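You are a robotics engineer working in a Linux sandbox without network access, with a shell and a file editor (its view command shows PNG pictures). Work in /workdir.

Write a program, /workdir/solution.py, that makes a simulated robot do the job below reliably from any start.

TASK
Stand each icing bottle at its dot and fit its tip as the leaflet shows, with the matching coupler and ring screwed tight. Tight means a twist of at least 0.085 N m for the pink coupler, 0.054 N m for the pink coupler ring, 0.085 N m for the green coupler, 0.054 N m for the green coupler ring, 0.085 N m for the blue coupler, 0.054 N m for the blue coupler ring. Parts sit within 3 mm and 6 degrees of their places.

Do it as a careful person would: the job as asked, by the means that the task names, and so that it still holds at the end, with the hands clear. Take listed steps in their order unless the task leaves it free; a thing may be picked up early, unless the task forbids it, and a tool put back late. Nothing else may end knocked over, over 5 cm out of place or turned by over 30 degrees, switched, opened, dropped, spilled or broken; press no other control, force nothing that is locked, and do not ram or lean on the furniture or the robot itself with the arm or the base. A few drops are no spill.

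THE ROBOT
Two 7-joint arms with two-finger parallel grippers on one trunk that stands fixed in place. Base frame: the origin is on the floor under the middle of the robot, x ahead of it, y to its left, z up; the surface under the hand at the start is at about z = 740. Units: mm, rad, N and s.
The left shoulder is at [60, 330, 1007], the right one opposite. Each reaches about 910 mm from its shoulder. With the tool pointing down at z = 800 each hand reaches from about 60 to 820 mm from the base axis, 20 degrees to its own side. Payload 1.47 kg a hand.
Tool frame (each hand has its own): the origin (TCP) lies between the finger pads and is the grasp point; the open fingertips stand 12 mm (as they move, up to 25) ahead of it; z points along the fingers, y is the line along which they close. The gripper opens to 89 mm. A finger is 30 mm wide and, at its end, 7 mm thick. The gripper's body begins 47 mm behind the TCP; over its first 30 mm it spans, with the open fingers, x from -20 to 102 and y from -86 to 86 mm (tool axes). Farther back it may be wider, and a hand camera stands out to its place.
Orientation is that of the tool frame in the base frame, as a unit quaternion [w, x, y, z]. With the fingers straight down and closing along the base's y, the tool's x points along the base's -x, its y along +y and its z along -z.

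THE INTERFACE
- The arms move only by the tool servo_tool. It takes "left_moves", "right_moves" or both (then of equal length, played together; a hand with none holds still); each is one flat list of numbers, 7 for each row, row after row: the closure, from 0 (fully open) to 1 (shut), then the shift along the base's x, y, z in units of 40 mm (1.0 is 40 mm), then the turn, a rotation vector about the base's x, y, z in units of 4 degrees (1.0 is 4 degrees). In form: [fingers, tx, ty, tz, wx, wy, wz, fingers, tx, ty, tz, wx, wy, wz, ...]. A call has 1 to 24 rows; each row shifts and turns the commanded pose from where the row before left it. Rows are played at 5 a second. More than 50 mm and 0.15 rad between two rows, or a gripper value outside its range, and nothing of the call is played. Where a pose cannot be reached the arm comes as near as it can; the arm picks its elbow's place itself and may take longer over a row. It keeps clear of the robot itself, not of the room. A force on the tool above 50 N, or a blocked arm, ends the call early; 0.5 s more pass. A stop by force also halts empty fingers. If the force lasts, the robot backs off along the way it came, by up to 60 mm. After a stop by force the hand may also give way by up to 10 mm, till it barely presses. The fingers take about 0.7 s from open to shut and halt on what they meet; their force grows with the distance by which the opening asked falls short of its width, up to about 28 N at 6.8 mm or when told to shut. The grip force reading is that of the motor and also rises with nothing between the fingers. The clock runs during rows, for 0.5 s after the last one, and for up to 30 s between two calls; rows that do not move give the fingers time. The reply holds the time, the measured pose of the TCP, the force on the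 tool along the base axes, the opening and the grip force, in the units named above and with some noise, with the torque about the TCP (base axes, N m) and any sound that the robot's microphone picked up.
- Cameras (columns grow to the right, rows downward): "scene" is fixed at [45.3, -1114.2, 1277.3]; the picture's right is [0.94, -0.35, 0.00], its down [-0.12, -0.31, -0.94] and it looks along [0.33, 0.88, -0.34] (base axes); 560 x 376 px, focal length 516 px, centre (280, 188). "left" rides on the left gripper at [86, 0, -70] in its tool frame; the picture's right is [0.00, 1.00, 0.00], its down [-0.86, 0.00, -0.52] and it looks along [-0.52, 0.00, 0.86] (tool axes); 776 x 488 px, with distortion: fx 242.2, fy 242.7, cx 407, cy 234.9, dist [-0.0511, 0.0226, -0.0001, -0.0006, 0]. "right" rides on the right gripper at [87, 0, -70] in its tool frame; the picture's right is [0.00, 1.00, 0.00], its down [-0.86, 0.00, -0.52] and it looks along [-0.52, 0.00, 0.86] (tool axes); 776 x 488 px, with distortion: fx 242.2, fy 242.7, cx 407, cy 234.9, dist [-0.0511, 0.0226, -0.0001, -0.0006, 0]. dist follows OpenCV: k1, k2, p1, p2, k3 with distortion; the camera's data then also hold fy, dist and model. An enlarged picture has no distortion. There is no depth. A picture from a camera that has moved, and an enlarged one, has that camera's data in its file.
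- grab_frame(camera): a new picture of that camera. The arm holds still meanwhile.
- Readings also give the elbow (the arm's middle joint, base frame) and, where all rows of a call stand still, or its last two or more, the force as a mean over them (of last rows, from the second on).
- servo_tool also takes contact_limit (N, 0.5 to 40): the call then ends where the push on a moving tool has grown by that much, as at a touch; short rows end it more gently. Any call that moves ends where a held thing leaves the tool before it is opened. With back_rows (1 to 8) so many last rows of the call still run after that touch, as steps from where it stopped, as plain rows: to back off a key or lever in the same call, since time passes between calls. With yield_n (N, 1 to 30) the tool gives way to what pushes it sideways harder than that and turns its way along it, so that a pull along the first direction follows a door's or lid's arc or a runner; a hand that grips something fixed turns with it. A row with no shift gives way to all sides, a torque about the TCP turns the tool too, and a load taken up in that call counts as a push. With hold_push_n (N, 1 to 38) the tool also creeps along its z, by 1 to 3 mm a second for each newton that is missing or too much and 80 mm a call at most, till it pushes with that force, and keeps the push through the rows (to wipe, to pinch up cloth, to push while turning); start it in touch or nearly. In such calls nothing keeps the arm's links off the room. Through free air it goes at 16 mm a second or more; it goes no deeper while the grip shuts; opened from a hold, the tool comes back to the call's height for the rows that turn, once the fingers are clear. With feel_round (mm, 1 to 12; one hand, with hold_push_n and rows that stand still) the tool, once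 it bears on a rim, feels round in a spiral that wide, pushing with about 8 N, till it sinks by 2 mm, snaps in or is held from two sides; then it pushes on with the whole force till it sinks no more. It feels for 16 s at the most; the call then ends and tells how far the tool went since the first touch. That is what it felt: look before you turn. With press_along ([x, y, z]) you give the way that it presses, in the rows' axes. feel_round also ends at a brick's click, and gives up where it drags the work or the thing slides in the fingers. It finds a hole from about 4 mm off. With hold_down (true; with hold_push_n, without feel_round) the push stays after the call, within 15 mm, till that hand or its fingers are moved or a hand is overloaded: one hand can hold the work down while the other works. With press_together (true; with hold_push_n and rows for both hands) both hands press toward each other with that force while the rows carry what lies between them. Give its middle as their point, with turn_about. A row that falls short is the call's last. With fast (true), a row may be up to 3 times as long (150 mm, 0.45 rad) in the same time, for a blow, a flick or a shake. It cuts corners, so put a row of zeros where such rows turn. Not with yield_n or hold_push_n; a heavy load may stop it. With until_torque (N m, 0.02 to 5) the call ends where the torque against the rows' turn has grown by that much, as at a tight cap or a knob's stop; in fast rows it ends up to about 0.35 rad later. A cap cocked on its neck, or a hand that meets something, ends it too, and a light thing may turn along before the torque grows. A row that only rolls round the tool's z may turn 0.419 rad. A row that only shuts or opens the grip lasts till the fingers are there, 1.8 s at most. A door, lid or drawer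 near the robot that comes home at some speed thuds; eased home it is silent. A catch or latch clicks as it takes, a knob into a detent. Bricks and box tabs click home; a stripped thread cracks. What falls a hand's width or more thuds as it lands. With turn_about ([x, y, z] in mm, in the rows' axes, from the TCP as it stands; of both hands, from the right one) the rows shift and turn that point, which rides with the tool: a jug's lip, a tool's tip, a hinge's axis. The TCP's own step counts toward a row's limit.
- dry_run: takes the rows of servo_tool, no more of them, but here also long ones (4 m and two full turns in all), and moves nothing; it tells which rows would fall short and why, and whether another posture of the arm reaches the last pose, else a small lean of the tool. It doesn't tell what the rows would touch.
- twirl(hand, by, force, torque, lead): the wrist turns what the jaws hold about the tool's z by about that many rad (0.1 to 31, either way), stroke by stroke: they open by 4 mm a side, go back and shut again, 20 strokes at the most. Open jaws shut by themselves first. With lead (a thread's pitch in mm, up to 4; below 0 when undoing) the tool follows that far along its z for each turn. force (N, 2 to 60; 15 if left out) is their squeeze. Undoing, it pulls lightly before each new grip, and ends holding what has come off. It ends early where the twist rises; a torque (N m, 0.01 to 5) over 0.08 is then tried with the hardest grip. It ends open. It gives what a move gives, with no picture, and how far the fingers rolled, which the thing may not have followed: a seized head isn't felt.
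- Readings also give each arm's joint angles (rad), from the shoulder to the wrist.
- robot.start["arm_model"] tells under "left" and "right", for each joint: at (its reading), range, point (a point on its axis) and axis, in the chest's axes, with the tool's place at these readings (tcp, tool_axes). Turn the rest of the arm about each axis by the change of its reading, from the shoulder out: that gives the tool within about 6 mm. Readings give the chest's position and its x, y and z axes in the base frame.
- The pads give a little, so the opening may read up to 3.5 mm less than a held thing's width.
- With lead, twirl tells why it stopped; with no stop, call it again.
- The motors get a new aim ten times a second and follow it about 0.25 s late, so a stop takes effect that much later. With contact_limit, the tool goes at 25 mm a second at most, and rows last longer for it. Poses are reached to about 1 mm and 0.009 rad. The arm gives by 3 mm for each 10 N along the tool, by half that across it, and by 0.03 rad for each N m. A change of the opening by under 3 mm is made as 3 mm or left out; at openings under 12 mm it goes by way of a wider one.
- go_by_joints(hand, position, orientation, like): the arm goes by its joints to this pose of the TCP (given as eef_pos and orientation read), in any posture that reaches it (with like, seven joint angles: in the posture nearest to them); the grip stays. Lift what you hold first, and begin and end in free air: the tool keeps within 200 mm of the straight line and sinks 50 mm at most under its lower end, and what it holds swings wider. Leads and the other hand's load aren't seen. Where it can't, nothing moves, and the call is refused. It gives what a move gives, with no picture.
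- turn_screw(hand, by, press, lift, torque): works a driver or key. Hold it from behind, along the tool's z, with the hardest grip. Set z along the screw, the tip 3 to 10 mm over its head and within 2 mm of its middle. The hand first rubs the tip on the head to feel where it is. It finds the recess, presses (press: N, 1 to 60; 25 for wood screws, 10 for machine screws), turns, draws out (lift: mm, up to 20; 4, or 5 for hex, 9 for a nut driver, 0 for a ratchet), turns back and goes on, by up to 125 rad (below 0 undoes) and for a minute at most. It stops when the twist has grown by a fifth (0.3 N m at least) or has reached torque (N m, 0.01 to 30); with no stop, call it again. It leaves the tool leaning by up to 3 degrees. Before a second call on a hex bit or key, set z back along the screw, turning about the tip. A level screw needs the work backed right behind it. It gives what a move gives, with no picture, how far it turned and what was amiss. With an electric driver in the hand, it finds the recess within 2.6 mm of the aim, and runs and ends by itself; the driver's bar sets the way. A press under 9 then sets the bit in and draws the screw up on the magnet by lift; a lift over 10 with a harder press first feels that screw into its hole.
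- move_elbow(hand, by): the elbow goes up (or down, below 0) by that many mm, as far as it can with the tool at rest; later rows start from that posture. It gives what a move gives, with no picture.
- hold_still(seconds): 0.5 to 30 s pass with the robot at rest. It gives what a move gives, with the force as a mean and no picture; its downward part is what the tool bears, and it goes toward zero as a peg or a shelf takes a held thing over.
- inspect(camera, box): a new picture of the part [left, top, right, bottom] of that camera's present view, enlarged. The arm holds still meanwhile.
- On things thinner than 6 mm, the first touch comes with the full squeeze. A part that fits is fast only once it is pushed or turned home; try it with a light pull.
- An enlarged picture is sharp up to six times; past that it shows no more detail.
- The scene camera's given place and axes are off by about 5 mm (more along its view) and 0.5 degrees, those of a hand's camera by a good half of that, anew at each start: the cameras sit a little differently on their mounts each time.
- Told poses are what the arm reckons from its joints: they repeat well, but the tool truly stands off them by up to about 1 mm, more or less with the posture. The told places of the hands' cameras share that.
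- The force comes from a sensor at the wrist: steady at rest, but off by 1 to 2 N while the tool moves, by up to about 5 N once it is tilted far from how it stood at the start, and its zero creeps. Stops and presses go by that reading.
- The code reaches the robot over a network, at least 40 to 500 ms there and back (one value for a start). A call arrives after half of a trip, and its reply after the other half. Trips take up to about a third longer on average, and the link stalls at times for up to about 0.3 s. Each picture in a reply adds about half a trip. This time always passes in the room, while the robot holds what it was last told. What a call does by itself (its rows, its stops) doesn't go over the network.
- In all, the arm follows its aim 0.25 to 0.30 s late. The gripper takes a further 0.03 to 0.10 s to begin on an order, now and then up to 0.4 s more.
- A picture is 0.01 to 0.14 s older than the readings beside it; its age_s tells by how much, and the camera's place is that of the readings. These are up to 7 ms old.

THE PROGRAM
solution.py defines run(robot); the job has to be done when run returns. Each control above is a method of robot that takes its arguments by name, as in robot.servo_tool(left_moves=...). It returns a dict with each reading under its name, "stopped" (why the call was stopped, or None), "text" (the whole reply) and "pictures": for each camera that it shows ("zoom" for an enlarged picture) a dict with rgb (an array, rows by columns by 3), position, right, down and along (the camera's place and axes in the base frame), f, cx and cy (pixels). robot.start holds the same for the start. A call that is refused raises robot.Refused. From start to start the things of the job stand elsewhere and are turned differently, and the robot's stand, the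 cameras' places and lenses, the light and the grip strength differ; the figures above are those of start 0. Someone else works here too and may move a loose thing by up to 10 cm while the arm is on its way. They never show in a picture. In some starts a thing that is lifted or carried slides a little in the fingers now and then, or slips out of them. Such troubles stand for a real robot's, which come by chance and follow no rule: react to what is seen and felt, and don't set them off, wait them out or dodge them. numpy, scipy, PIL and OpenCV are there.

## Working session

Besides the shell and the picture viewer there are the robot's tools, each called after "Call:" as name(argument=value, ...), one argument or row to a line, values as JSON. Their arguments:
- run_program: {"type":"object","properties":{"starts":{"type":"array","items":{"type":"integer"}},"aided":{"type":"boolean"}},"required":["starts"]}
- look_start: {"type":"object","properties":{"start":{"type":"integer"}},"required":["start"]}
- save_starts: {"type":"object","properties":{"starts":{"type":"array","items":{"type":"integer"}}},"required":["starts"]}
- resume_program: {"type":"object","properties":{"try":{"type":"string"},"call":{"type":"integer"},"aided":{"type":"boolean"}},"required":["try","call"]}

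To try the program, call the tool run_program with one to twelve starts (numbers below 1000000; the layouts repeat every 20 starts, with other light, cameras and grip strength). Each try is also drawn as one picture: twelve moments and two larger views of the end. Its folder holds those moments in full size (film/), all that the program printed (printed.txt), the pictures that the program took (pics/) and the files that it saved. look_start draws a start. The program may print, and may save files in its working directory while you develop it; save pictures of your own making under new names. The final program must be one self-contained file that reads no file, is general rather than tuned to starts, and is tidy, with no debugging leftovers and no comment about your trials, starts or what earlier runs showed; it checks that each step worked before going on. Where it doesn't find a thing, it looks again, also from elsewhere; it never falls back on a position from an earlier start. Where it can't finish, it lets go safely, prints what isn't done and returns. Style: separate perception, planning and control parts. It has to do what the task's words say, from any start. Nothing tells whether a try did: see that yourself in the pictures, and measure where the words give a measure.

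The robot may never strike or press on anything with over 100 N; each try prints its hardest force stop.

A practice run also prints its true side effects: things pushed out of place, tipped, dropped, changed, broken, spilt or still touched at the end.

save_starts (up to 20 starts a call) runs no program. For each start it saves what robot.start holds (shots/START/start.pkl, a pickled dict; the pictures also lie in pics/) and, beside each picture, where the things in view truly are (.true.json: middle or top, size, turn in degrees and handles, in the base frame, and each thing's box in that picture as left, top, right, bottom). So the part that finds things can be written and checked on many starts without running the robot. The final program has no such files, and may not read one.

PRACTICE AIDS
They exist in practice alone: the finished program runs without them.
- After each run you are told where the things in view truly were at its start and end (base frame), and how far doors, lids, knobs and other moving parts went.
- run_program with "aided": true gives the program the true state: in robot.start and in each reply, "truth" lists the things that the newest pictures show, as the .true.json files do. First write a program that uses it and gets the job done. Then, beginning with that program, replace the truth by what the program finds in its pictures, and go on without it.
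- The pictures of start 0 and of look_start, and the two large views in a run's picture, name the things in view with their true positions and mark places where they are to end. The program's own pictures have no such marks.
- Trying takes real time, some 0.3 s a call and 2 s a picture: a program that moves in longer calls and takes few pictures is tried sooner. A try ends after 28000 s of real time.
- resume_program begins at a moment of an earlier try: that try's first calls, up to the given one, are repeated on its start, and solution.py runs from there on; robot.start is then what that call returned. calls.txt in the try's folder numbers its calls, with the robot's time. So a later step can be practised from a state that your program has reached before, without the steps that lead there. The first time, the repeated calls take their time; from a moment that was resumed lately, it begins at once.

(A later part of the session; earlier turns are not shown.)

View /workdir/view/c.png

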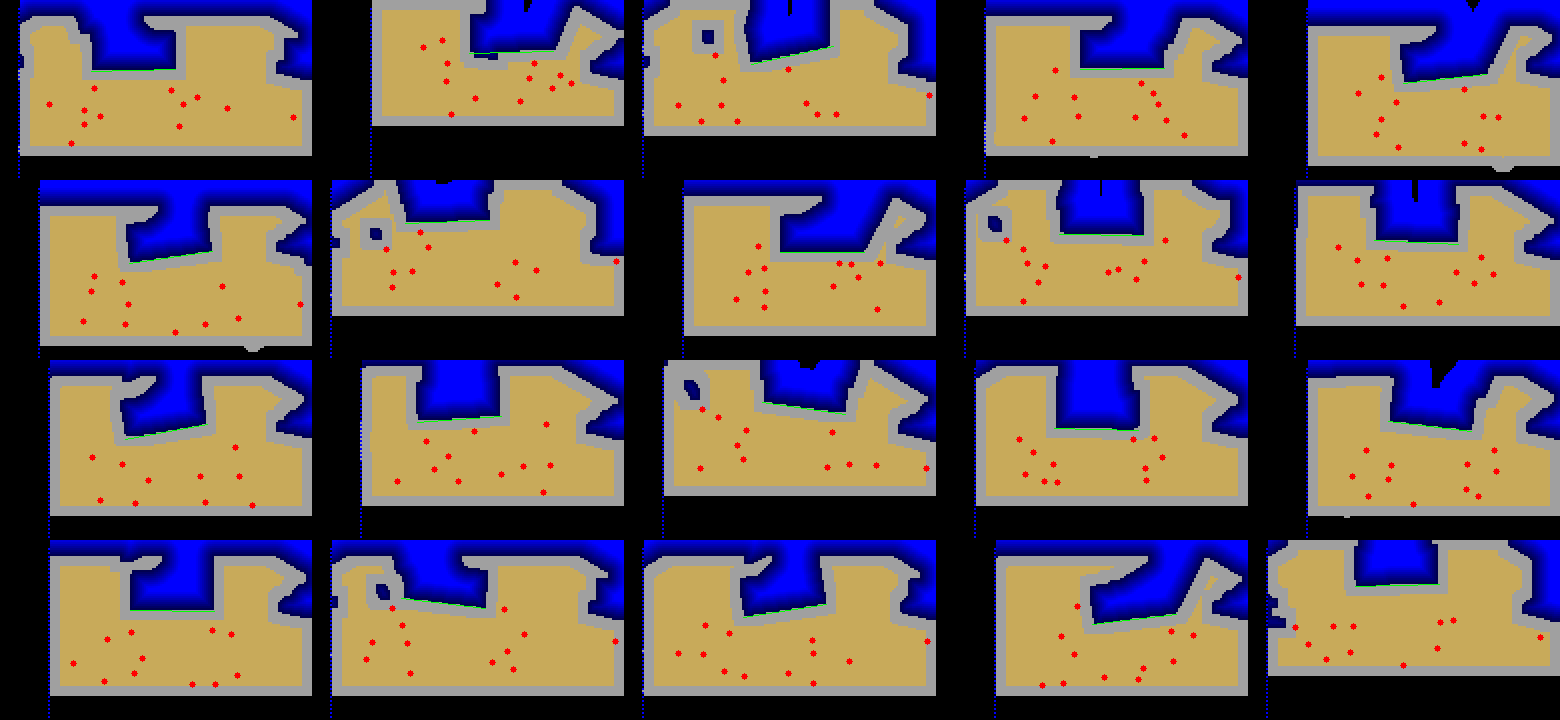

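```bash
cd /workdir; ls; ls src tools dev; wc -l src/*; cat src/00_head.py src/10_geometry.py src/20_models.py
```

```text
dev
pics
runs
shots
solution.py
src
start0
tools
view
dev:
lib0.py
rect.py
sol.py
survey_exp.py
t1.py
t2.py
t3.py
t4.py
t5.py
vis0.py

src:
00_head.py
10_geometry.py
20_models.py
30_views.py
32_fit.py
34_search.py
36_scene.py

tools:
build.py
dv.py
mont.py
truth.py
   24 src/00_head.py
   89 src/10_geometry.py
  252 src/20_models.py
  226 src/30_views.py
  105 src/32_fit.py
   84 src/34_search.py
   52 src/36_scene.py
  832 total
"""Stand three icing bottles at their dots and fit each with its coupler, tip and ring.

The file has five parts: geometry, models of the things, perception, planning and control,
followed by the job that ties them together. Lengths are in mm, angles in rad.
"""
import itertools
import math
from dataclasses import dataclass, field, replace

import cv2
import numpy as np
from scipy.optimize import least_squares
from scipy.spatial.transform import Rotation

TABLE = 740.0
UP = np.array([0.0, 0.0, 1.0])
COLOURS = ("pink", "green", "blue")
LEAFLET_TIPS = {"pink": "gold", "green": "copper", "blue": "steel"}
LEAFLET_STEPS = ("bottle", "coupler", "tip", "ring")


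class Trouble(Exception):
    """A step did not work out; the job looks again and makes a new attempt."""


# ======================================================================================
# Geometry
# ======================================================================================

def rotation(vector):
    return cv2.Rodrigues(np.asarray(vector, float))[0]


def rotation_vector(matrix):
    return Rotation.from_matrix(matrix).as_rotvec()


def wrapped(angle, period=2 * math.pi):
    return (angle + period / 2) % period - period / 2


def bearing(vector):
    return math.atan2(vector[1], vector[0])


def flat_distance(a, b):
    return math.hypot(a[0] - b[0], a[1] - b[1])


class Pose:
    """A rigid placement: the origin and the axes (as columns) of one frame in another."""

    def __init__(self, origin=(0, 0, 0), axes=np.eye(3)):
        self.origin = np.array(origin, float)
        self.axes = np.array(axes, float)

    @classmethod
    def upright(cls, origin, yaw=0.0):
        return cls(origin, rotation([0, 0, yaw]))

    def __matmul__(self, other):
        return Pose(self.outward(other.origin), self.axes @ other.axes)

    def inverse(self):
        return Pose(-self.origin @ self.axes, self.axes.T)

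    def outward(self, points):
        return np.asarray(points, float) @ self.axes.T + self.origin

    def inward(self, points):
        return (np.asarray(points, float) - self.origin) @ self.axes

    def shifted(self, by):
        return Pose(self.origin + by, self.axes)

    @property
    def yaw(self):
        return bearing(self.axes[:, 0])

    @property
    def lean(self):
        return math.acos(np.clip(self.axes[2, 2], -1, 1))


@dataclass(frozen=True)
class Stance:
    """A pose of a hand whose fingers close along a level line.

    `heading` is the direction of the camera's side of the hand. It is not wrapped, so it also
    says which way the wrist has rolled. `tilt` leans the fingers toward the heading.
    """
    point: np.ndarray
    heading: float
    tilt: float = 0.0

    @property
    def pose(self):
        axes = rotation([0, 0, self.heading]) @ rotation([0, -self.tilt, 0])
        return Pose(self.point, axes * [1, -1, -1])

    def shifted(self, by):
        return replace(self, point=self.point + by)

    def at_height(self, z):
        return replace(self, point=np.array([self.point[0], self.point[1], z]))

    def steps_to(self, goal, shift, turn):
        """Evenly spaced stances up to and including the goal."""
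        way, roll, lean = goal.point - self.point, goal.heading - self.heading, goal.tilt - self.tilt
        count = max(1, math.ceil(max(np.linalg.norm(way) / shift, math.hypot(roll, lean) / turn)))
        return [Stance(self.point + way * share, self.heading + roll * share, self.tilt + lean * share)
                for share in np.arange(1, count + 1) / count]


# ======================================================================================
# Models of the parts, the stand and the hand
# ======================================================================================

class Solid:
    """A body made by sweeping a profile round its own z axis; z = 0 is its foot.

    A profile row is (height, half width, corner radius, edge, paint). A corner radius of None
    makes the section round. The edge at that row is SHARP (always seen), SMOOTH (seen as an
    outline) or RAGGED (of no use), and `paint` is the look of the surface up to the next row.
    The rows run up the outside and then down the bore.
    """
    RAGGED, SMOOTH, SHARP = range(3)

    def __init__(self, rows):
        rows = [(z, half, half if corner is None else corner, edge, paint) for z, half, corner, edge, paint in rows]
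        self.height = max(row[0] for row in rows)
        self.radius = max(row[1] for row in rows)
        self.square = any(row[1] != row[2] for row in rows)
        top = next(i for i, row in enumerate(rows) if row[0] == self.height)
        self._outside = np.array([row[:3] for row in rows[:top + 1]], float).T
        self._bore = np.array([row[:2] for row in rows[:top:-1]], float).T
        self._build_mesh(self._divided(rows, self.height / 20 + 1.5))

    def _divided(self, rows, longest):
        divided = []
        for row, following in zip(rows, rows[1:] + rows[:1]):
            start, end = np.array(row[:3], float), np.array(following[:3], float)
            count = math.ceil(np.linalg.norm((end - start)[:2]) / longest) if row[4] else 1
            divided += [(*(start + (end - start) * i / count), self.SMOOTH if i else row[3], row[4])
                        for i in range(count)]
        return divided

    def _section(self):
        """Corner offsets and outward directions of the vertices of one section."""
        if not self.square:
            angles = np.arange(48) * math.pi / 24
            return np.zeros((48, 2)), np.column_stack([np.cos(angles), np.sin(angles)])
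        quarter = [(1 + 1j, np.exp(1j * a)) for a in np.linspace(0, math.pi / 2, 9)]
        quarter += [(x + 1j, 1j) for x in np.linspace(1, -1, 10)[1:-1]]
        whole = np.concatenate([np.array(quarter) * 1j ** k for k in range(4)])
        return [np.column_stack([column.real, column.imag]) for column in whole.T]

    def _build_mesh(self, rows):
        z, half, corner, edge, paint = (np.array(column) for column in zip(*rows))
        offsets, directions = self._section()
        flat = (half - corner + 1e-3)[:, None, None] * offsets + corner[:, None, None] * directions
        here = np.dstack([flat, np.repeat(z[:, None], len(offsets), 1)])
        beside, above = np.roll(here, -1, 1), np.roll(here, -1, 0)
        across = np.roll(beside, -1, 0)
        self._middles = ((here + beside + above + across) / 4).reshape(-1, 3)
        self._areas = np.cross(across - here, above - beside).reshape(-1, 3) / 2
        self._paints = np.repeat(paint, len(offsets))
        faces = np.arange(len(self._middles)).reshape(here.shape[:2])
        self._edge_middles = np.concatenate([here + beside, here + above]).reshape(-1, 3) / 2
        self._edge_spans = np.concatenate([beside - here, above - here]).reshape(-1, 3)
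        self._edge_faces = np.array([np.tile(faces.ravel(), 2),
                                     np.concatenate([np.roll(faces, 1, 0), np.roll(faces, 1, 1)]).ravel()])
        self._edge_kinds = np.concatenate([np.repeat(edge, len(offsets)),
                                           np.where(self._paints == "", self.RAGGED, self.SMOOTH)])
        self._edge_kinds[np.abs(self._edge_spans).sum(1) < 0.05] = self.RAGGED
        self.skin = here[:int(np.argmax(z)) + 1, ::3].reshape(-1, 3)

    def contains(self, points):
        z = points[..., 2]
        half, corner = (np.interp(z, self._outside[0], row) for row in self._outside[1:])
        beyond = np.maximum(np.abs(points[..., :2]) - (half - corner)[..., None], 0)
        within = np.hypot(beyond[..., 0], beyond[..., 1]) < corner - 0.15
        filled = np.hypot(points[..., 0], points[..., 1]) > np.interp(z, *self._bore) + 0.1
        return within & filled & (z > 0.1) & (z < self.height - 0.1)

    def hides(self, points, eye):
        """Which of the points, given in the body's frame, the body hides from the eye."""
        middle, size = UP * self.height / 2, math.hypot(self.radius, self.height / 2) + 2
        rays = eye - points
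        rays /= np.linalg.norm(rays, axis=1, keepdims=True)
        nearest = np.sum((middle - points) * rays, axis=1)
        near = np.linalg.norm(points + rays * nearest[:, None] - middle, axis=1) < size
        first, last = np.maximum(nearest[near] - size, 0.5), np.maximum(nearest[near] + size, 0.5)
        depths = first[:, None] + (last - first)[:, None] * np.linspace(0, 1, 28) ** 1.6
        hidden = np.zeros(len(points), bool)
        hidden[near] = self.contains(points[near, None] + rays[near, None] * depths[..., None]).any(1)
        return hidden

    def _facing(self, eye):
        rays = eye - self._middles
        return np.sum(rays * self._areas, axis=1) / (np.linalg.norm(rays, axis=1) + 1e-9)

    def edges(self, eye):
        """Middles and spans of the outline and of the sharp edges that face the eye."""
        front = (self._facing(eye) > 0)[self._edge_faces]
        outline = (front[0] != front[1]) & (self._edge_kinds != self.RAGGED)
        shown = outline | (front[0] & (self._edge_kinds == self.SHARP))
        return self._edge_middles[shown], self._edge_spans[shown]

    def faces(self, eye):
        """Points and paints spread evenly over the painted surface that faces the eye."""
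        total = np.cumsum(np.maximum(self._facing(eye), 0) * ~np.isin(self._paints, ("", "mirror")))
        chosen = np.searchsorted(total, (np.arange(120) * 0.618034) % 1 * total[-1] + 1e-9)
        return self._middles[chosen], self._paints[chosen]


def bottle_solid(paint):
    sharp, smooth, ragged = Solid.SHARP, Solid.SMOOTH, Solid.RAGGED
    return Solid([(0, 20.5, 5.5, smooth, paint), (1.5, 22, 7, smooth, paint), (64, 22, 7, sharp, "white"),
                  (72.5, 22, 7, smooth, "white"), (74, 21, 7, smooth, "white"), (80, 13.1, None, smooth, "white"),
                  (92, 13.3, None, smooth, "white"), (94, 12.7, None, sharp, "white"), (94, 10.9, None, sharp, ""),
                  (81, 10.9, None, ragged, paint), (80.9, 0, None, ragged, ""), (0, 0, None, ragged, "")])


def coupler_solid(paint):
    sharp, smooth, ragged = Solid.SHARP, Solid.SMOOTH, Solid.RAGGED
    return Solid([(0, 17.0, None, smooth, paint), (1, 17.7, None, smooth, paint), (14.8, 17.7, None, smooth, paint),
                  (16, 17, None, smooth, paint), (16.01, 10.1, None, ragged, paint), (23.5, 10.3, None, smooth, paint),
                  (25, 9.7, None, smooth, paint), (25.01, 7.3, None, ragged, paint), (35, 5.8, None, sharp, paint),
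                  (35, 4.3, None, sharp, ""), (13, 4.3, None, ragged, ""), (12.9, 13.7, None, ragged, ""),
                  (0, 13.7, None, sharp, paint)])


def ring_solid(paint):
    sharp, smooth, ragged = Solid.SHARP, Solid.SMOOTH, Solid.RAGGED
    return Solid([(0, 14.2, None, smooth, paint), (1, 14.8, None, smooth, paint), (11.8, 14.8, None, smooth, paint),
                  (13, 14.2, None, sharp, paint), (13, 9.6, None, sharp, ""), (10, 9.6, None, ragged, ""),
                  (9.9, 10.8, None, ragged, ""), (0, 10.8, None, sharp, paint)])


def tip_solid(paint):
    sharp, smooth, ragged = Solid.SHARP, Solid.SMOOTH, Solid.RAGGED
    if paint == "steel":
        upper = [(1.21, 9.15, None, smooth, "mirror"), (11, 9.15, None, smooth, "mirror"),
                 (34, 2.8, None, sharp, "mirror"), (34, 2.2, None, sharp, "")]
    else:
        upper = [(1.21, 9.15, None, ragged, paint), (11, 9.15, None, smooth, paint), (26, 6.3, None, ragged, ""),
                 (34, 5.4, None, ragged, ""), (34, 4.9, None, ragged, "")]
    return Solid([(0, 10.5, None, smooth, paint), (1.2, 10.5, None, smooth, paint), *upper,
                  (11, 8.6, None, ragged, ""), (0, 8.6, None, sharp, paint)])


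@dataclass(frozen=True)
class Kind:
    """What the job needs to know about one kind of part."""
    solid: object       # makes its Solid from a paint
    seat: float         # height of its foot above the pocket's floor when it is home
    entry: float        # the same when it rests loose on its thread
    approach: float     # height above the pocket's floor of what it has to pass first
    width: float        # between the fingers
    grip: float         # height on the part at which the fingertips take it
    lying: tuple        # the leans at which it can lie on a table
    pitch: float = 0.0  # of its thread
    twist: float = 0.0  # N m with which it is tightened


KINDS = {
    "bottle": Kind(bottle_solid, seat=0, entry=0, approach=30, width=44, grip=45, lying=(90,)),
    "coupler": Kind(coupler_solid, seat=82, entry=90, approach=94, width=36, grip=3, lying=(90, 121),
                    pitch=4, twist=0.2),
    "tip": Kind(tip_solid, seat=107, entry=107, approach=117, width=18, grip=3, lying=(100,)),
    "ring": Kind(ring_solid, seat=99, entry=105, approach=141, width=30, grip=2, lying=(90, 180),
                 pitch=3, twist=0.14),
}


class Part:
    """One loose part, with where it was last seen."""

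    def __init__(self, step, colour):
        self.step, self.colour, self.kind = step, colour, KINDS[step]
        self.paint = LEAFLET_TIPS[colour] if step == "tip" else colour
        self.name = f"{self.paint} {step}"
        self.solid = self.kind.solid(self.paint)
        self.pose = None
        self.mounted = False  # on its place in the stand, though perhaps not tight yet
        self.done = False

    @property
    def middle(self):
        return self.pose.outward(UP * self.solid.height / 2)

    def resting(self, place, yaw, lean=0.0):
        """Its pose with its middle over `place`, a point of the surface that it rests on."""
        axes = rotation([0, 0, yaw]) @ rotation([0, lean, 0])
        middle = axes[:, 2] * self.solid.height / 2
        return Pose(place - np.array([middle[0], middle[1], np.min(self.solid.skin @ axes[2])]), axes)


def outline_of(corners, spacing):
    """Middles and spans of short pieces along a closed polygon."""
    middles, spans = [], []
    for start, end in zip(corners, np.roll(corners, -1, 0)):
        count = math.ceil(np.linalg.norm(end - start) / spacing)
        middles += [start + (end - start) * (i + 0.5) / count for i in range(count)]
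        spans += [(end - start) / count] * count
    return np.array(middles), np.array(spans)


class StandBody:
    """The block with three square pockets in a row and a coloured dot beside each."""
    HALF = np.array([130.0, 50.0])
    TOP, FLOOR, PITCH = 36.0, 6.0, 85.0
    POCKET_Y, POCKET_HALF, DOT_Y, DOT_RADIUS = 10.0, 23.8, -33.0, 9.0

    def __init__(self, colours):
        self.places = dict(zip(colours, (-self.PITCH, 0.0, self.PITCH)))
        square = np.array([[1, 1], [-1, 1], [-1, -1], [1, -1]])
        circle = np.array([[math.cos(a), math.sin(a)] for a in np.arange(24) * math.pi / 12])
        shapes = [square * self.HALF]
        for x in self.places.values():
            shapes += [square * self.POCKET_HALF + [x, self.POCKET_Y], circle * self.DOT_RADIUS + [x, self.DOT_Y]]
        pieces = [outline_of(np.column_stack([shape, np.full(len(shape), self.TOP)]), 6) for shape in shapes]
        self._edges = [np.concatenate(column) for column in zip(*pieces)]
        self._dots = np.array([[x + dx, self.DOT_Y + dy, self.TOP] for x in self.places.values()
                               for dx, dy in circle[::3] * 5])
        self._paints = np.repeat(list(self.places), 8)
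        self.skin = np.array([[x, y, z] for x in np.linspace(-130, 130, 27) for y in np.linspace(-50, 50, 11)
                              for z in (0, 18, 36) if z == 36 or abs(x) == 130 or abs(y) == 50], float)

    def pocket(self, colour):
        return np.array([self.places[colour], self.POCKET_Y, self.FLOOR])

    def hides(self, points, eye):
        share = (self.TOP - points[:, 2:]) / (eye[2] - points[:, 2:])
        x, y = (points + (eye - points) * share)[:, :2].T
        on_block = (np.abs(x) < self.HALF[0]) & (np.abs(y) < self.HALF[1])
        in_pocket = np.maximum(np.abs(wrapped(x, self.PITCH)), np.abs(y - self.POCKET_Y)) < self.POCKET_HALF
        return (points[:, 2] < self.TOP - 1) & on_block & ~in_pocket

    def edges(self, eye):
        return self._edges

    def faces(self, eye):
        return self._dots, self._paints


def fingertip_reach(width):
    """How far the fingertips stand ahead of the TCP; they swing on 55 mm links."""
    return math.sqrt(55 ** 2 - (width / 2 - 9) ** 2) - 30.04


def hand_boxes(width):
    """The hand as boxes (low corner, high corner) in the tool frame."""
    tip, inner = fingertip_reach(width), width / 2
    finger = [((-16, inner, tip - 12), (16, inner + 7, tip)),
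              ((-16, inner, tip - 32), (16, inner + 13, tip - 12)),
              ((-16, inner, tip - 50), (16, inner + 30, tip - 32)),
              ((-16, inner + 4, tip - 75), (16, inner + 42, tip - 50))]
    mirrored = [((lo[0], -hi[1], lo[2]), (hi[0], -lo[1], hi[2])) for lo, hi in finger]
    body = [((-20, -60, -77), (36, 60, -47)), ((-38, -62, -150), (38, 62, -77)),
            ((-62, -18, -135), (-38, 18, -90)), ((-48, -48, -300), (48, 48, -150))]
    camera = [((66, -22, -108), (118, 22, -56)), ((38, -22, -140), (100, 22, -100))]
    return np.array(finger + mirrored + body + camera, float)
```

```bash
cd /workdir; cat src/30_views.py src/32_fit.py
```

```text
# ======================================================================================
# Perception: pictures, camera calibration and the fitting of models to pictures
# ======================================================================================

WOOD_CHROMA = np.array([0.24, 0.44], np.float32)


def ramp(value, low, high):
    return np.clip((value - low) / (high - low), 0, 1)


PAINTS = {  # how much a pixel looks like each paint, from log(R/G), log(G/B) and brightness
    "pink": lambda a, b, light: ramp(a, 0.3, 0.45) * ramp(a - b, 0.25, 0.5),
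    "green": lambda a, b, light: ramp(-a, 0.0, 0.2) * ramp(b, 0.25, 0.45),
    "blue": lambda a, b, light: ramp(-a, 0.05, 0.25) * ramp(-b, -0.1, 0.1),
    "gold": lambda a, b, light: ramp(b, 0.7, 0.95) * ramp(a, 0.2, 0.35) * ramp(b - a, 0.2, 0.4),
    "copper": lambda a, b, light: ramp(a, 0.45, 0.6) * ramp(b, 0.35, 0.55) * ramp(a - b, -0.4, -0.2),
    "white": lambda a, b, light: ramp(-np.abs(b - 0.05), -0.3, -0.2) * ramp(-np.abs(a - 0.05), -0.25, -0.15),
    "wood": lambda a, b, light: ramp(-np.abs(a - 0.27), -0.25, -0.2) * ramp(b, 0.2, 0.26) * ramp(light, 3.6, 3.8),
}


def camera_pose(picture):
    u, _, vt = np.linalg.svd(np.column_stack([picture["right"], picture["down"], picture["along"]]))
    return Pose(picture["position"], u @ vt)


class Camera:
    """A hand camera: its told mount, the correction to that mount, and its colour cast."""

    def __init__(self, picture, hand):
        self.mount = hand.inverse() @ camera_pose(picture)
        self.correction = Pose()
        self.cast = np.zeros(2, np.float32)
        self.size = np.array(picture["rgb"].shape[1::-1])
        self.focal = np.array([picture["f"], picture["fy"]])
        self.centre = np.array([picture["cx"], picture["cy"]]) - 0.5
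        self.distortion = np.array(picture["dist"], float)
        self.matrix = np.array([[self.focal[0], 0, self.centre[0]], [0, self.focal[1], self.centre[1]], [0, 0, 1]])
        self.straighten = cv2.initUndistortRectifyMap(self.matrix, self.distortion, None, self.matrix,
                                                      tuple(self.size), cv2.CV_32FC1)

    def box_around(self, hand, points):
        """The part of the picture, taken from this pose of the hand, that holds the points."""
        local = (hand @ self.mount @ self.correction).inward(points)
        local[:, 2] = np.maximum(local[:, 2], 20)
        pixels = cv2.projectPoints(local, np.zeros(3), np.zeros(3), self.matrix, self.distortion)[0][:, 0]
        half = self.size / 2 * np.clip(np.max(np.ptp(pixels, axis=0) / self.size), 1 / 5, 0.98)
        middle = np.clip((pixels.min(0) + pixels.max(0)) / 2, half + 1, self.size - half - 1)
        return [int(v) for v in (*(middle - half), *(middle + half))]


class View:
    """One picture of a hand camera, as a pinhole picture with a known pose."""

    def __init__(self, picture, camera, width):
        self.camera = camera
        self.told = camera_pose(picture)
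        self.hand = self.told @ camera.mount.inverse()
        self.focal = np.array([picture["f"], picture.get("fy", picture["f"])])
        self.centre = np.array([picture["cx"], picture["cy"]]) - 0.5
        self.rgb = picture["rgb"]
        if "dist" in picture:
            self.rgb = cv2.remap(self.rgb, *camera.straighten, cv2.INTER_CUBIC, borderMode=cv2.BORDER_REPLICATE)
        self.size = np.array(self.rgb.shape[1::-1])
        self._fingers = hand_boxes(width)[:10]
        self._cache = {}

    @property
    def pose(self):
        return self.told @ self.camera.correction

    def project(self, points):
        local = self.pose.inward(points)
        return local[..., :2] / np.maximum(local[..., 2:], 1e-3) * self.focal + self.centre

    def rays(self, pixels):
        flat = (pixels - self.centre) / self.focal
        return np.concatenate([flat, np.ones_like(flat[..., :1])], -1)

    def pixels_per_mm(self, point):
        return self.focal[0] / max(self.pose.inward(point)[2], 20)

    def sample(self, image, points):
        pixels = np.clip(self.project(points), -10, 5000).astype(np.float32)
        return cv2.remap(image, pixels, None, cv2.INTER_LINEAR)

    def behind_hand(self, points):
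        eye = self.hand.inward(self.pose.origin)
        rays = (self.hand.inward(points) - eye)[:, None, None]
        crossings = (self._fingers - eye) / np.where(np.abs(rays) < 1e-6, 1e-6, rays)
        enter, leave = crossings.min(2).max(2), crossings.max(2).min(2)
        return ((enter < np.minimum(leave, 1)) & (leave > 0)).any(1)

    def shows(self, points, things):
        """Which points are in the picture and hidden neither by the hand nor by the things."""
        pixels = self.project(points)
        shown = np.all((pixels > 3) & (pixels < self.size - 4), axis=1) & ~self.behind_hand(points)
        for body, pose in things:
            if shown.any():
                shown[shown] = ~body.hides(pose.inward(points[shown]), pose.inward(self.pose.origin))
        return shown

    def _cached(self, key, make):
        if key not in self._cache:
            self._cache[key] = make()
        return self._cache[key]

    def clear(self):
        """A mask of the pixels that the hand does not cover."""
        def make():
            pixels = np.stack(np.meshgrid(*(np.arange(3, n, 6.0) for n in self.size)), -1)
            covered = self.behind_hand(self.pose.outward(self.rays(pixels).reshape(-1, 3) * 500))
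            covered = cv2.dilate(covered.reshape(pixels.shape[:2]).astype(np.float32), np.ones((3, 3)))
            return 1 - cv2.resize(covered, tuple(self.size), interpolation=cv2.INTER_NEAREST)
        return self._cached("clear", make)

    def channels(self, blur):
        """Log(R/G), log(G/B) and log brightness, smoothed by `blur` pixels."""
        red, green, blue = cv2.split(np.log(cv2.GaussianBlur(self.rgb.astype(np.float32), (0, 0), blur) + 6))
        return red - green - self.camera.cast[0], green - blue - self.camera.cast[1], (red + green + blue) / 3

    def paint(self, name):
        """How much each pixel looks like the paint, from 0 to 1."""
        def make():
            return self._steel() if name == "steel" else PAINTS[name](*self.channels(0.8))
        return self._cached(name, lambda: make() * self.clear())

    def _steel(self):
        """Steel mirrors the table; only its level faces show, as narrow patches greyer than the wood."""
        scale = self.focal[0] / (self.pose.origin[2] - TABLE)
        a, b, _ = self.channels(max(0.7, 0.4 * scale))
        around = cv2.morphologyEx(b, cv2.MORPH_CLOSE, np.ones((2 * round(7 * scale) + 1,) * 2))
        neutral = cv2.erode(ramp(-np.abs(a - 0.17), -0.3, -0.2), np.ones((5, 5)))
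        return ramp(around - b, 0.06, 0.2) * ramp(around, 0.25, 0.35) * ramp(-around, -0.9, -0.75) * neutral

    def contrast(self, blur):
        """The products (xx, xy, yy) of the gradients, scaled so that any clear edge peaks near 1."""
        def make():
            tensor = 0
            for channel, weight in zip(self.channels(blur), (1.5, 1.0, 0.7)):
                dx, dy = (cv2.Scharr(channel, -1, *order, scale=weight * blur / 12.8) for order in ((1, 0), (0, 1)))
                tensor = tensor + cv2.merge([dx * dx, dx * dy, dy * dy])
            strongest = cv2.dilate(tensor[..., 0] + tensor[..., 2], np.ones((2 * round(blur * 1.2) + 1,) * 2))
            return tensor / (strongest + 0.08 ** 2)[..., None]
        return self._cached(blur, make)


def level_colours(camera, views):
    """Set the camera's colour cast so that the table top has its usual colour."""
    camera.cast = np.zeros(2, np.float32)
    chroma = []
    for view in views:
        a, b, light = (channel[::4, ::4] for channel in view.channels(1.0))
        wooden = (a > 0.05) & (a < 0.6) & (b > 0.24) & (b < 1) & (light > 4) & (view.clear()[::4, ::4] > 0)
        chroma.append(np.column_stack([a[wooden], b[wooden]]))
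    camera.cast = (np.median(np.concatenate(chroma), axis=0) - WOOD_CHROMA).astype(np.float32)


def level_grid(low, high, spacing, z):
    x, y = np.meshgrid(np.arange(low[0], high[0], spacing), np.arange(low[1], high[1], spacing), indexing="ij")
    return np.dstack([x, y, np.full(x.shape, z)])


def grain_matches(views, reach):
    """Patches of the table's grain found in two views: the views, both rays and a weight matrix."""
    middle = np.mean([view.pose.origin for view in views], axis=0)
    grid = level_grid(middle - 420, middle + 420, 1.0, TABLE)
    half, margin, tops = 22, 60, []
    for view in views:
        grain = view.sample(view.channels(0.6)[2], grid)
        steep = np.linalg.norm(grid - view.pose.origin, axis=2) < 1.7 * (view.pose.origin[2] - TABLE)
        usable = ((view.sample(view.paint("wood"), grid) > 0.3) & steep).astype(np.uint8)
        tops.append((cv2.GaussianBlur(grain, (0, 0), 1.0) - cv2.GaussianBlur(grain, (0, 0), 5),
                     cv2.erode(cv2.medianBlur(usable, 5), np.ones((57, 57)), borderValue=0)))
    matches = []
    for (i, (first, first_usable)), (j, (second, second_usable)) in itertools.combinations(enumerate(tops), 2):
        cells = np.argwhere((first_usable & second_usable)[margin:-margin:30, margin:-margin:30]) * 30 + margin
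        for x, y in cells:
            wide = half + reach
            scores = cv2.matchTemplate(second[x - wide:x + wide + 1, y - wide:y + wide + 1],
                                       first[x - half:x + half + 1, y - half:y + half + 1], cv2.TM_CCOEFF_NORMED)
            _, best, _, (v, u) = cv2.minMaxLoc(scores)
            if best < 0.6 or min(u, v) == 0 or max(u, v) == 2 * reach:
                continue
            s = scores[u - 1:u + 2, v - 1:v + 2].astype(float)
            twist = (s[2, 0] + s[0, 2] - s[2, 2] - s[0, 0]) / 4
            curve = np.array([[2 * s[1, 1] - s[0, 1] - s[2, 1], twist], [twist, 2 * s[1, 1] - s[1, 0] - s[1, 2]]])
            if np.linalg.eigvalsh(curve)[0] < 1e-3:
                continue
            shift = np.linalg.solve(curve, [(s[2, 1] - s[0, 1]) / 2, (s[1, 2] - s[1, 0]) / 2]) + [u - reach, v - reach]
            matches.append((i, j, views[i].rays(views[i].project(grid[x, y])),
                            views[j].rays(views[j].project(grid[x, y] + [*shift, 0])),
                            np.linalg.cholesky(curve / (1.02 - best)).T))
    return matches


def calibrate(camera, views):
    """Correct the camera's mount so that all views agree on the grain of the table top."""
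    told_axes = np.array([view.told.axes for view in views])
    told_origins = np.array([view.told.origin for view in views])
    scale = np.concatenate([[5] * 3, [0.01] * 3, np.tile([0.15] * 3 + [0.0006] * 3, len(views))])
    unknowns = np.zeros(len(scale))

    def misfit(values, first, second, first_rays, second_rays, weights):
        mount, play = (values * scale)[:6], (values * scale)[6:].reshape(-1, 6)
        axes = Rotation.from_rotvec(play[:, 3:]).as_matrix() @ told_axes @ rotation(mount[3:])
        origins = told_origins + told_axes @ mount[:3] + play[:, :3]

        def on_table(index, rays):
            rays = np.einsum("nij,nj->ni", axes[index], rays)
            return origins[index, :2] + rays[:, :2] * (TABLE - origins[index, 2:]) / rays[:, 2:]

        gaps = np.einsum("nij,nj->ni", weights, on_table(first, first_rays) - on_table(second, second_rays)) / 0.15
        return np.concatenate([0.5 * (np.sign(gaps) * np.sqrt(np.log1p(gaps ** 2))).ravel(), values])

    for reach in (16, 4):
        matches = grain_matches(views, reach)
        if len(matches) < 20:
            return False
        columns = [np.array(column) for column in zip(*matches)]
        unknowns = least_squares(misfit, unknowns, args=columns, max_nfev=40).x
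        camera.correction = Pose(unknowns[:3] * scale[:3], rotation(unknowns[3:6] * scale[3:6]))
    return True


@dataclass
class Match:
    """A body laid over pictures, with the shares of its edges and of its paint that they bear out."""
    pose: Pose
    edges: float = 0.0
    paint: float = 0.0
    seen: float = 0.0

    @property
    def score(self):
        return self.edges + self.paint


def edge_probes(view, body, pose, others):
    """The body's visible edge points with their normals and lengths in the picture."""
    middles, spans = body.edges(pose.inward(view.pose.origin))
    middles, spans = pose.outward(middles), spans @ pose.axes.T
    shown = view.shows(middles, [(body, pose), *others])
    middles, spans = middles[shown], spans[shown]
    along = view.project(middles + spans / 2) - view.project(middles - spans / 2)
    lengths = np.linalg.norm(along, axis=1) + 1e-9
    return middles, along[:, ::-1] * [1, -1] / lengths[:, None], lengths


def edge_strength(tensors, normals):
    x, y = normals[..., 0], normals[..., 1]
    return tensors[..., 0] * x * x + 2 * tensors[..., 1] * x * y + tensors[..., 2] * y * y


def blur_for(pixels):
    return 0.8 * 2 ** int(np.clip(round(math.log2(pixels / 0.8)), 0, 3))


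def best_shift(views, body, pose, shifts, coarseness, others):
    """Try the body at each shift from the pose and return the best match."""
    edges, paint, length, area, seen = np.zeros(len(shifts)), np.zeros(len(shifts)), 1e-9, 1e-9, 0.0
    for view in views:
        points, paints = body.faces(pose.inward(view.pose.origin))
        points = pose.outward(points)
        shown = view.shows(points, [(body, pose), *others])
        if shown.mean() < 0.15:
            continue
        scale = view.pixels_per_mm(pose.origin)
        for name in set(paints[shown]):
            paint += scale * view.sample(view.paint(name), points[shown & (paints == name)] + shifts[:, None]).sum(1)
        area += scale * shown.sum()
        seen += shown.mean()
        points, normals, lengths = edge_probes(view, body, pose, others)
        if len(points):
            tensors = view.sample(view.contrast(blur_for(coarseness * scale)), points + shifts[:, None])
            edges += edge_strength(tensors, normals) @ lengths
            length += lengths.sum()
    best = int(np.argmax(edges / length + paint / area))
    return Match(pose.shifted(shifts[best]), edges[best] / length, paint[best] / area, seen)


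def sweep(views, body, poses, axes, reach, others=()):
    """The best match among the poses, each shifted by up to `reach` along the given axes."""
    step = max(reach) / 6
    spans = [np.arange(-round(r / step), round(r / step) + 1) * step for r in reach]
    shifts = np.array(list(itertools.product(*spans))) @ axes.T
    return max((best_shift(views, body, pose, shifts, 0.6 * step, others) for pose in poses), key=lambda m: m.score)


def edge_gaps(view, points, normals, reach):
    """How far (pixels, along the normals) the nearest clear edges lie from the points, and their strength."""
    blur = blur_for(reach / 4)
    steps = np.linspace(-reach - 2 * blur, reach + 2 * blur, 33)
    pixels = view.project(points)[:, None] + normals[:, None] * steps[:, None]
    tensors = cv2.remap(view.contrast(blur), pixels.astype(np.float32), None, cv2.INTER_CUBIC)
    strength = edge_strength(tensors, normals[:, None])
    before, here, after = strength[:, :-2], strength[:, 1:-1], strength[:, 2:]
    peaks = np.where((here > before) & (here >= after), here, 0) * np.exp(-(steps[1:-1] / (reach + blur)) ** 2)
    best = (np.arange(len(points)), np.argmax(peaks, axis=1))
    between = (after - before)[best] / np.maximum(2 * (2 * here - before - after)[best], 1e-6)
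    return steps[1:-1][best[1]] + np.clip(between, -0.5, 0.5) * (steps[1] - steps[0]), peaks[best]


def refine(views, body, pose, frame, spread, others=(), reach=2.0):
    """Pull the body's edges onto those of the pictures.

    The body moves along and about the axes of `frame`; `spread` says for each of these six
    motions how far it may be expected to go.
    """
    spread, motion, start = np.array(spread, float), np.zeros(6), pose
    for window in reach * np.array([1, 0.8, 0.6, 0.4, 0.3, 0.2]):
        normal, pull = np.eye(6), -motion
        for view in views:
            points, normals, lengths = edge_probes(view, body, pose, others)
            if len(points) < 5:
                continue
            scale = view.pixels_per_mm(pose.origin)
            tolerance = max(window * scale, 1.2)
            gaps, strength = edge_gaps(view, points, normals, tolerance)
            ways = np.concatenate([np.broadcast_to(frame.axes.T[:, None], (3, len(points), 3)),
                                   np.cross(frame.axes.T[:, None], points - frame.origin)])
            slopes = np.sum((view.project(points + ways * 1e-3) - view.project(points)) * normals, -1).T * 1e3 * spread
            weights = strength / (1 + (2 * gaps / tolerance) ** 2) * lengths / (6 * scale * (0.3 + 0.1 * scale) ** 2)
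            normal += slopes.T @ (slopes * weights[:, None])
            pull = pull + slopes.T @ (gaps * weights)
        motion = motion + np.linalg.solve(normal, pull)
        pose = frame @ Pose(motion[:3] * spread[:3], rotation(motion[3:] * spread[3:])) @ frame.inverse() @ start
    return best_shift(views, body, pose, np.zeros((1, 3)), 0.3, others)
```

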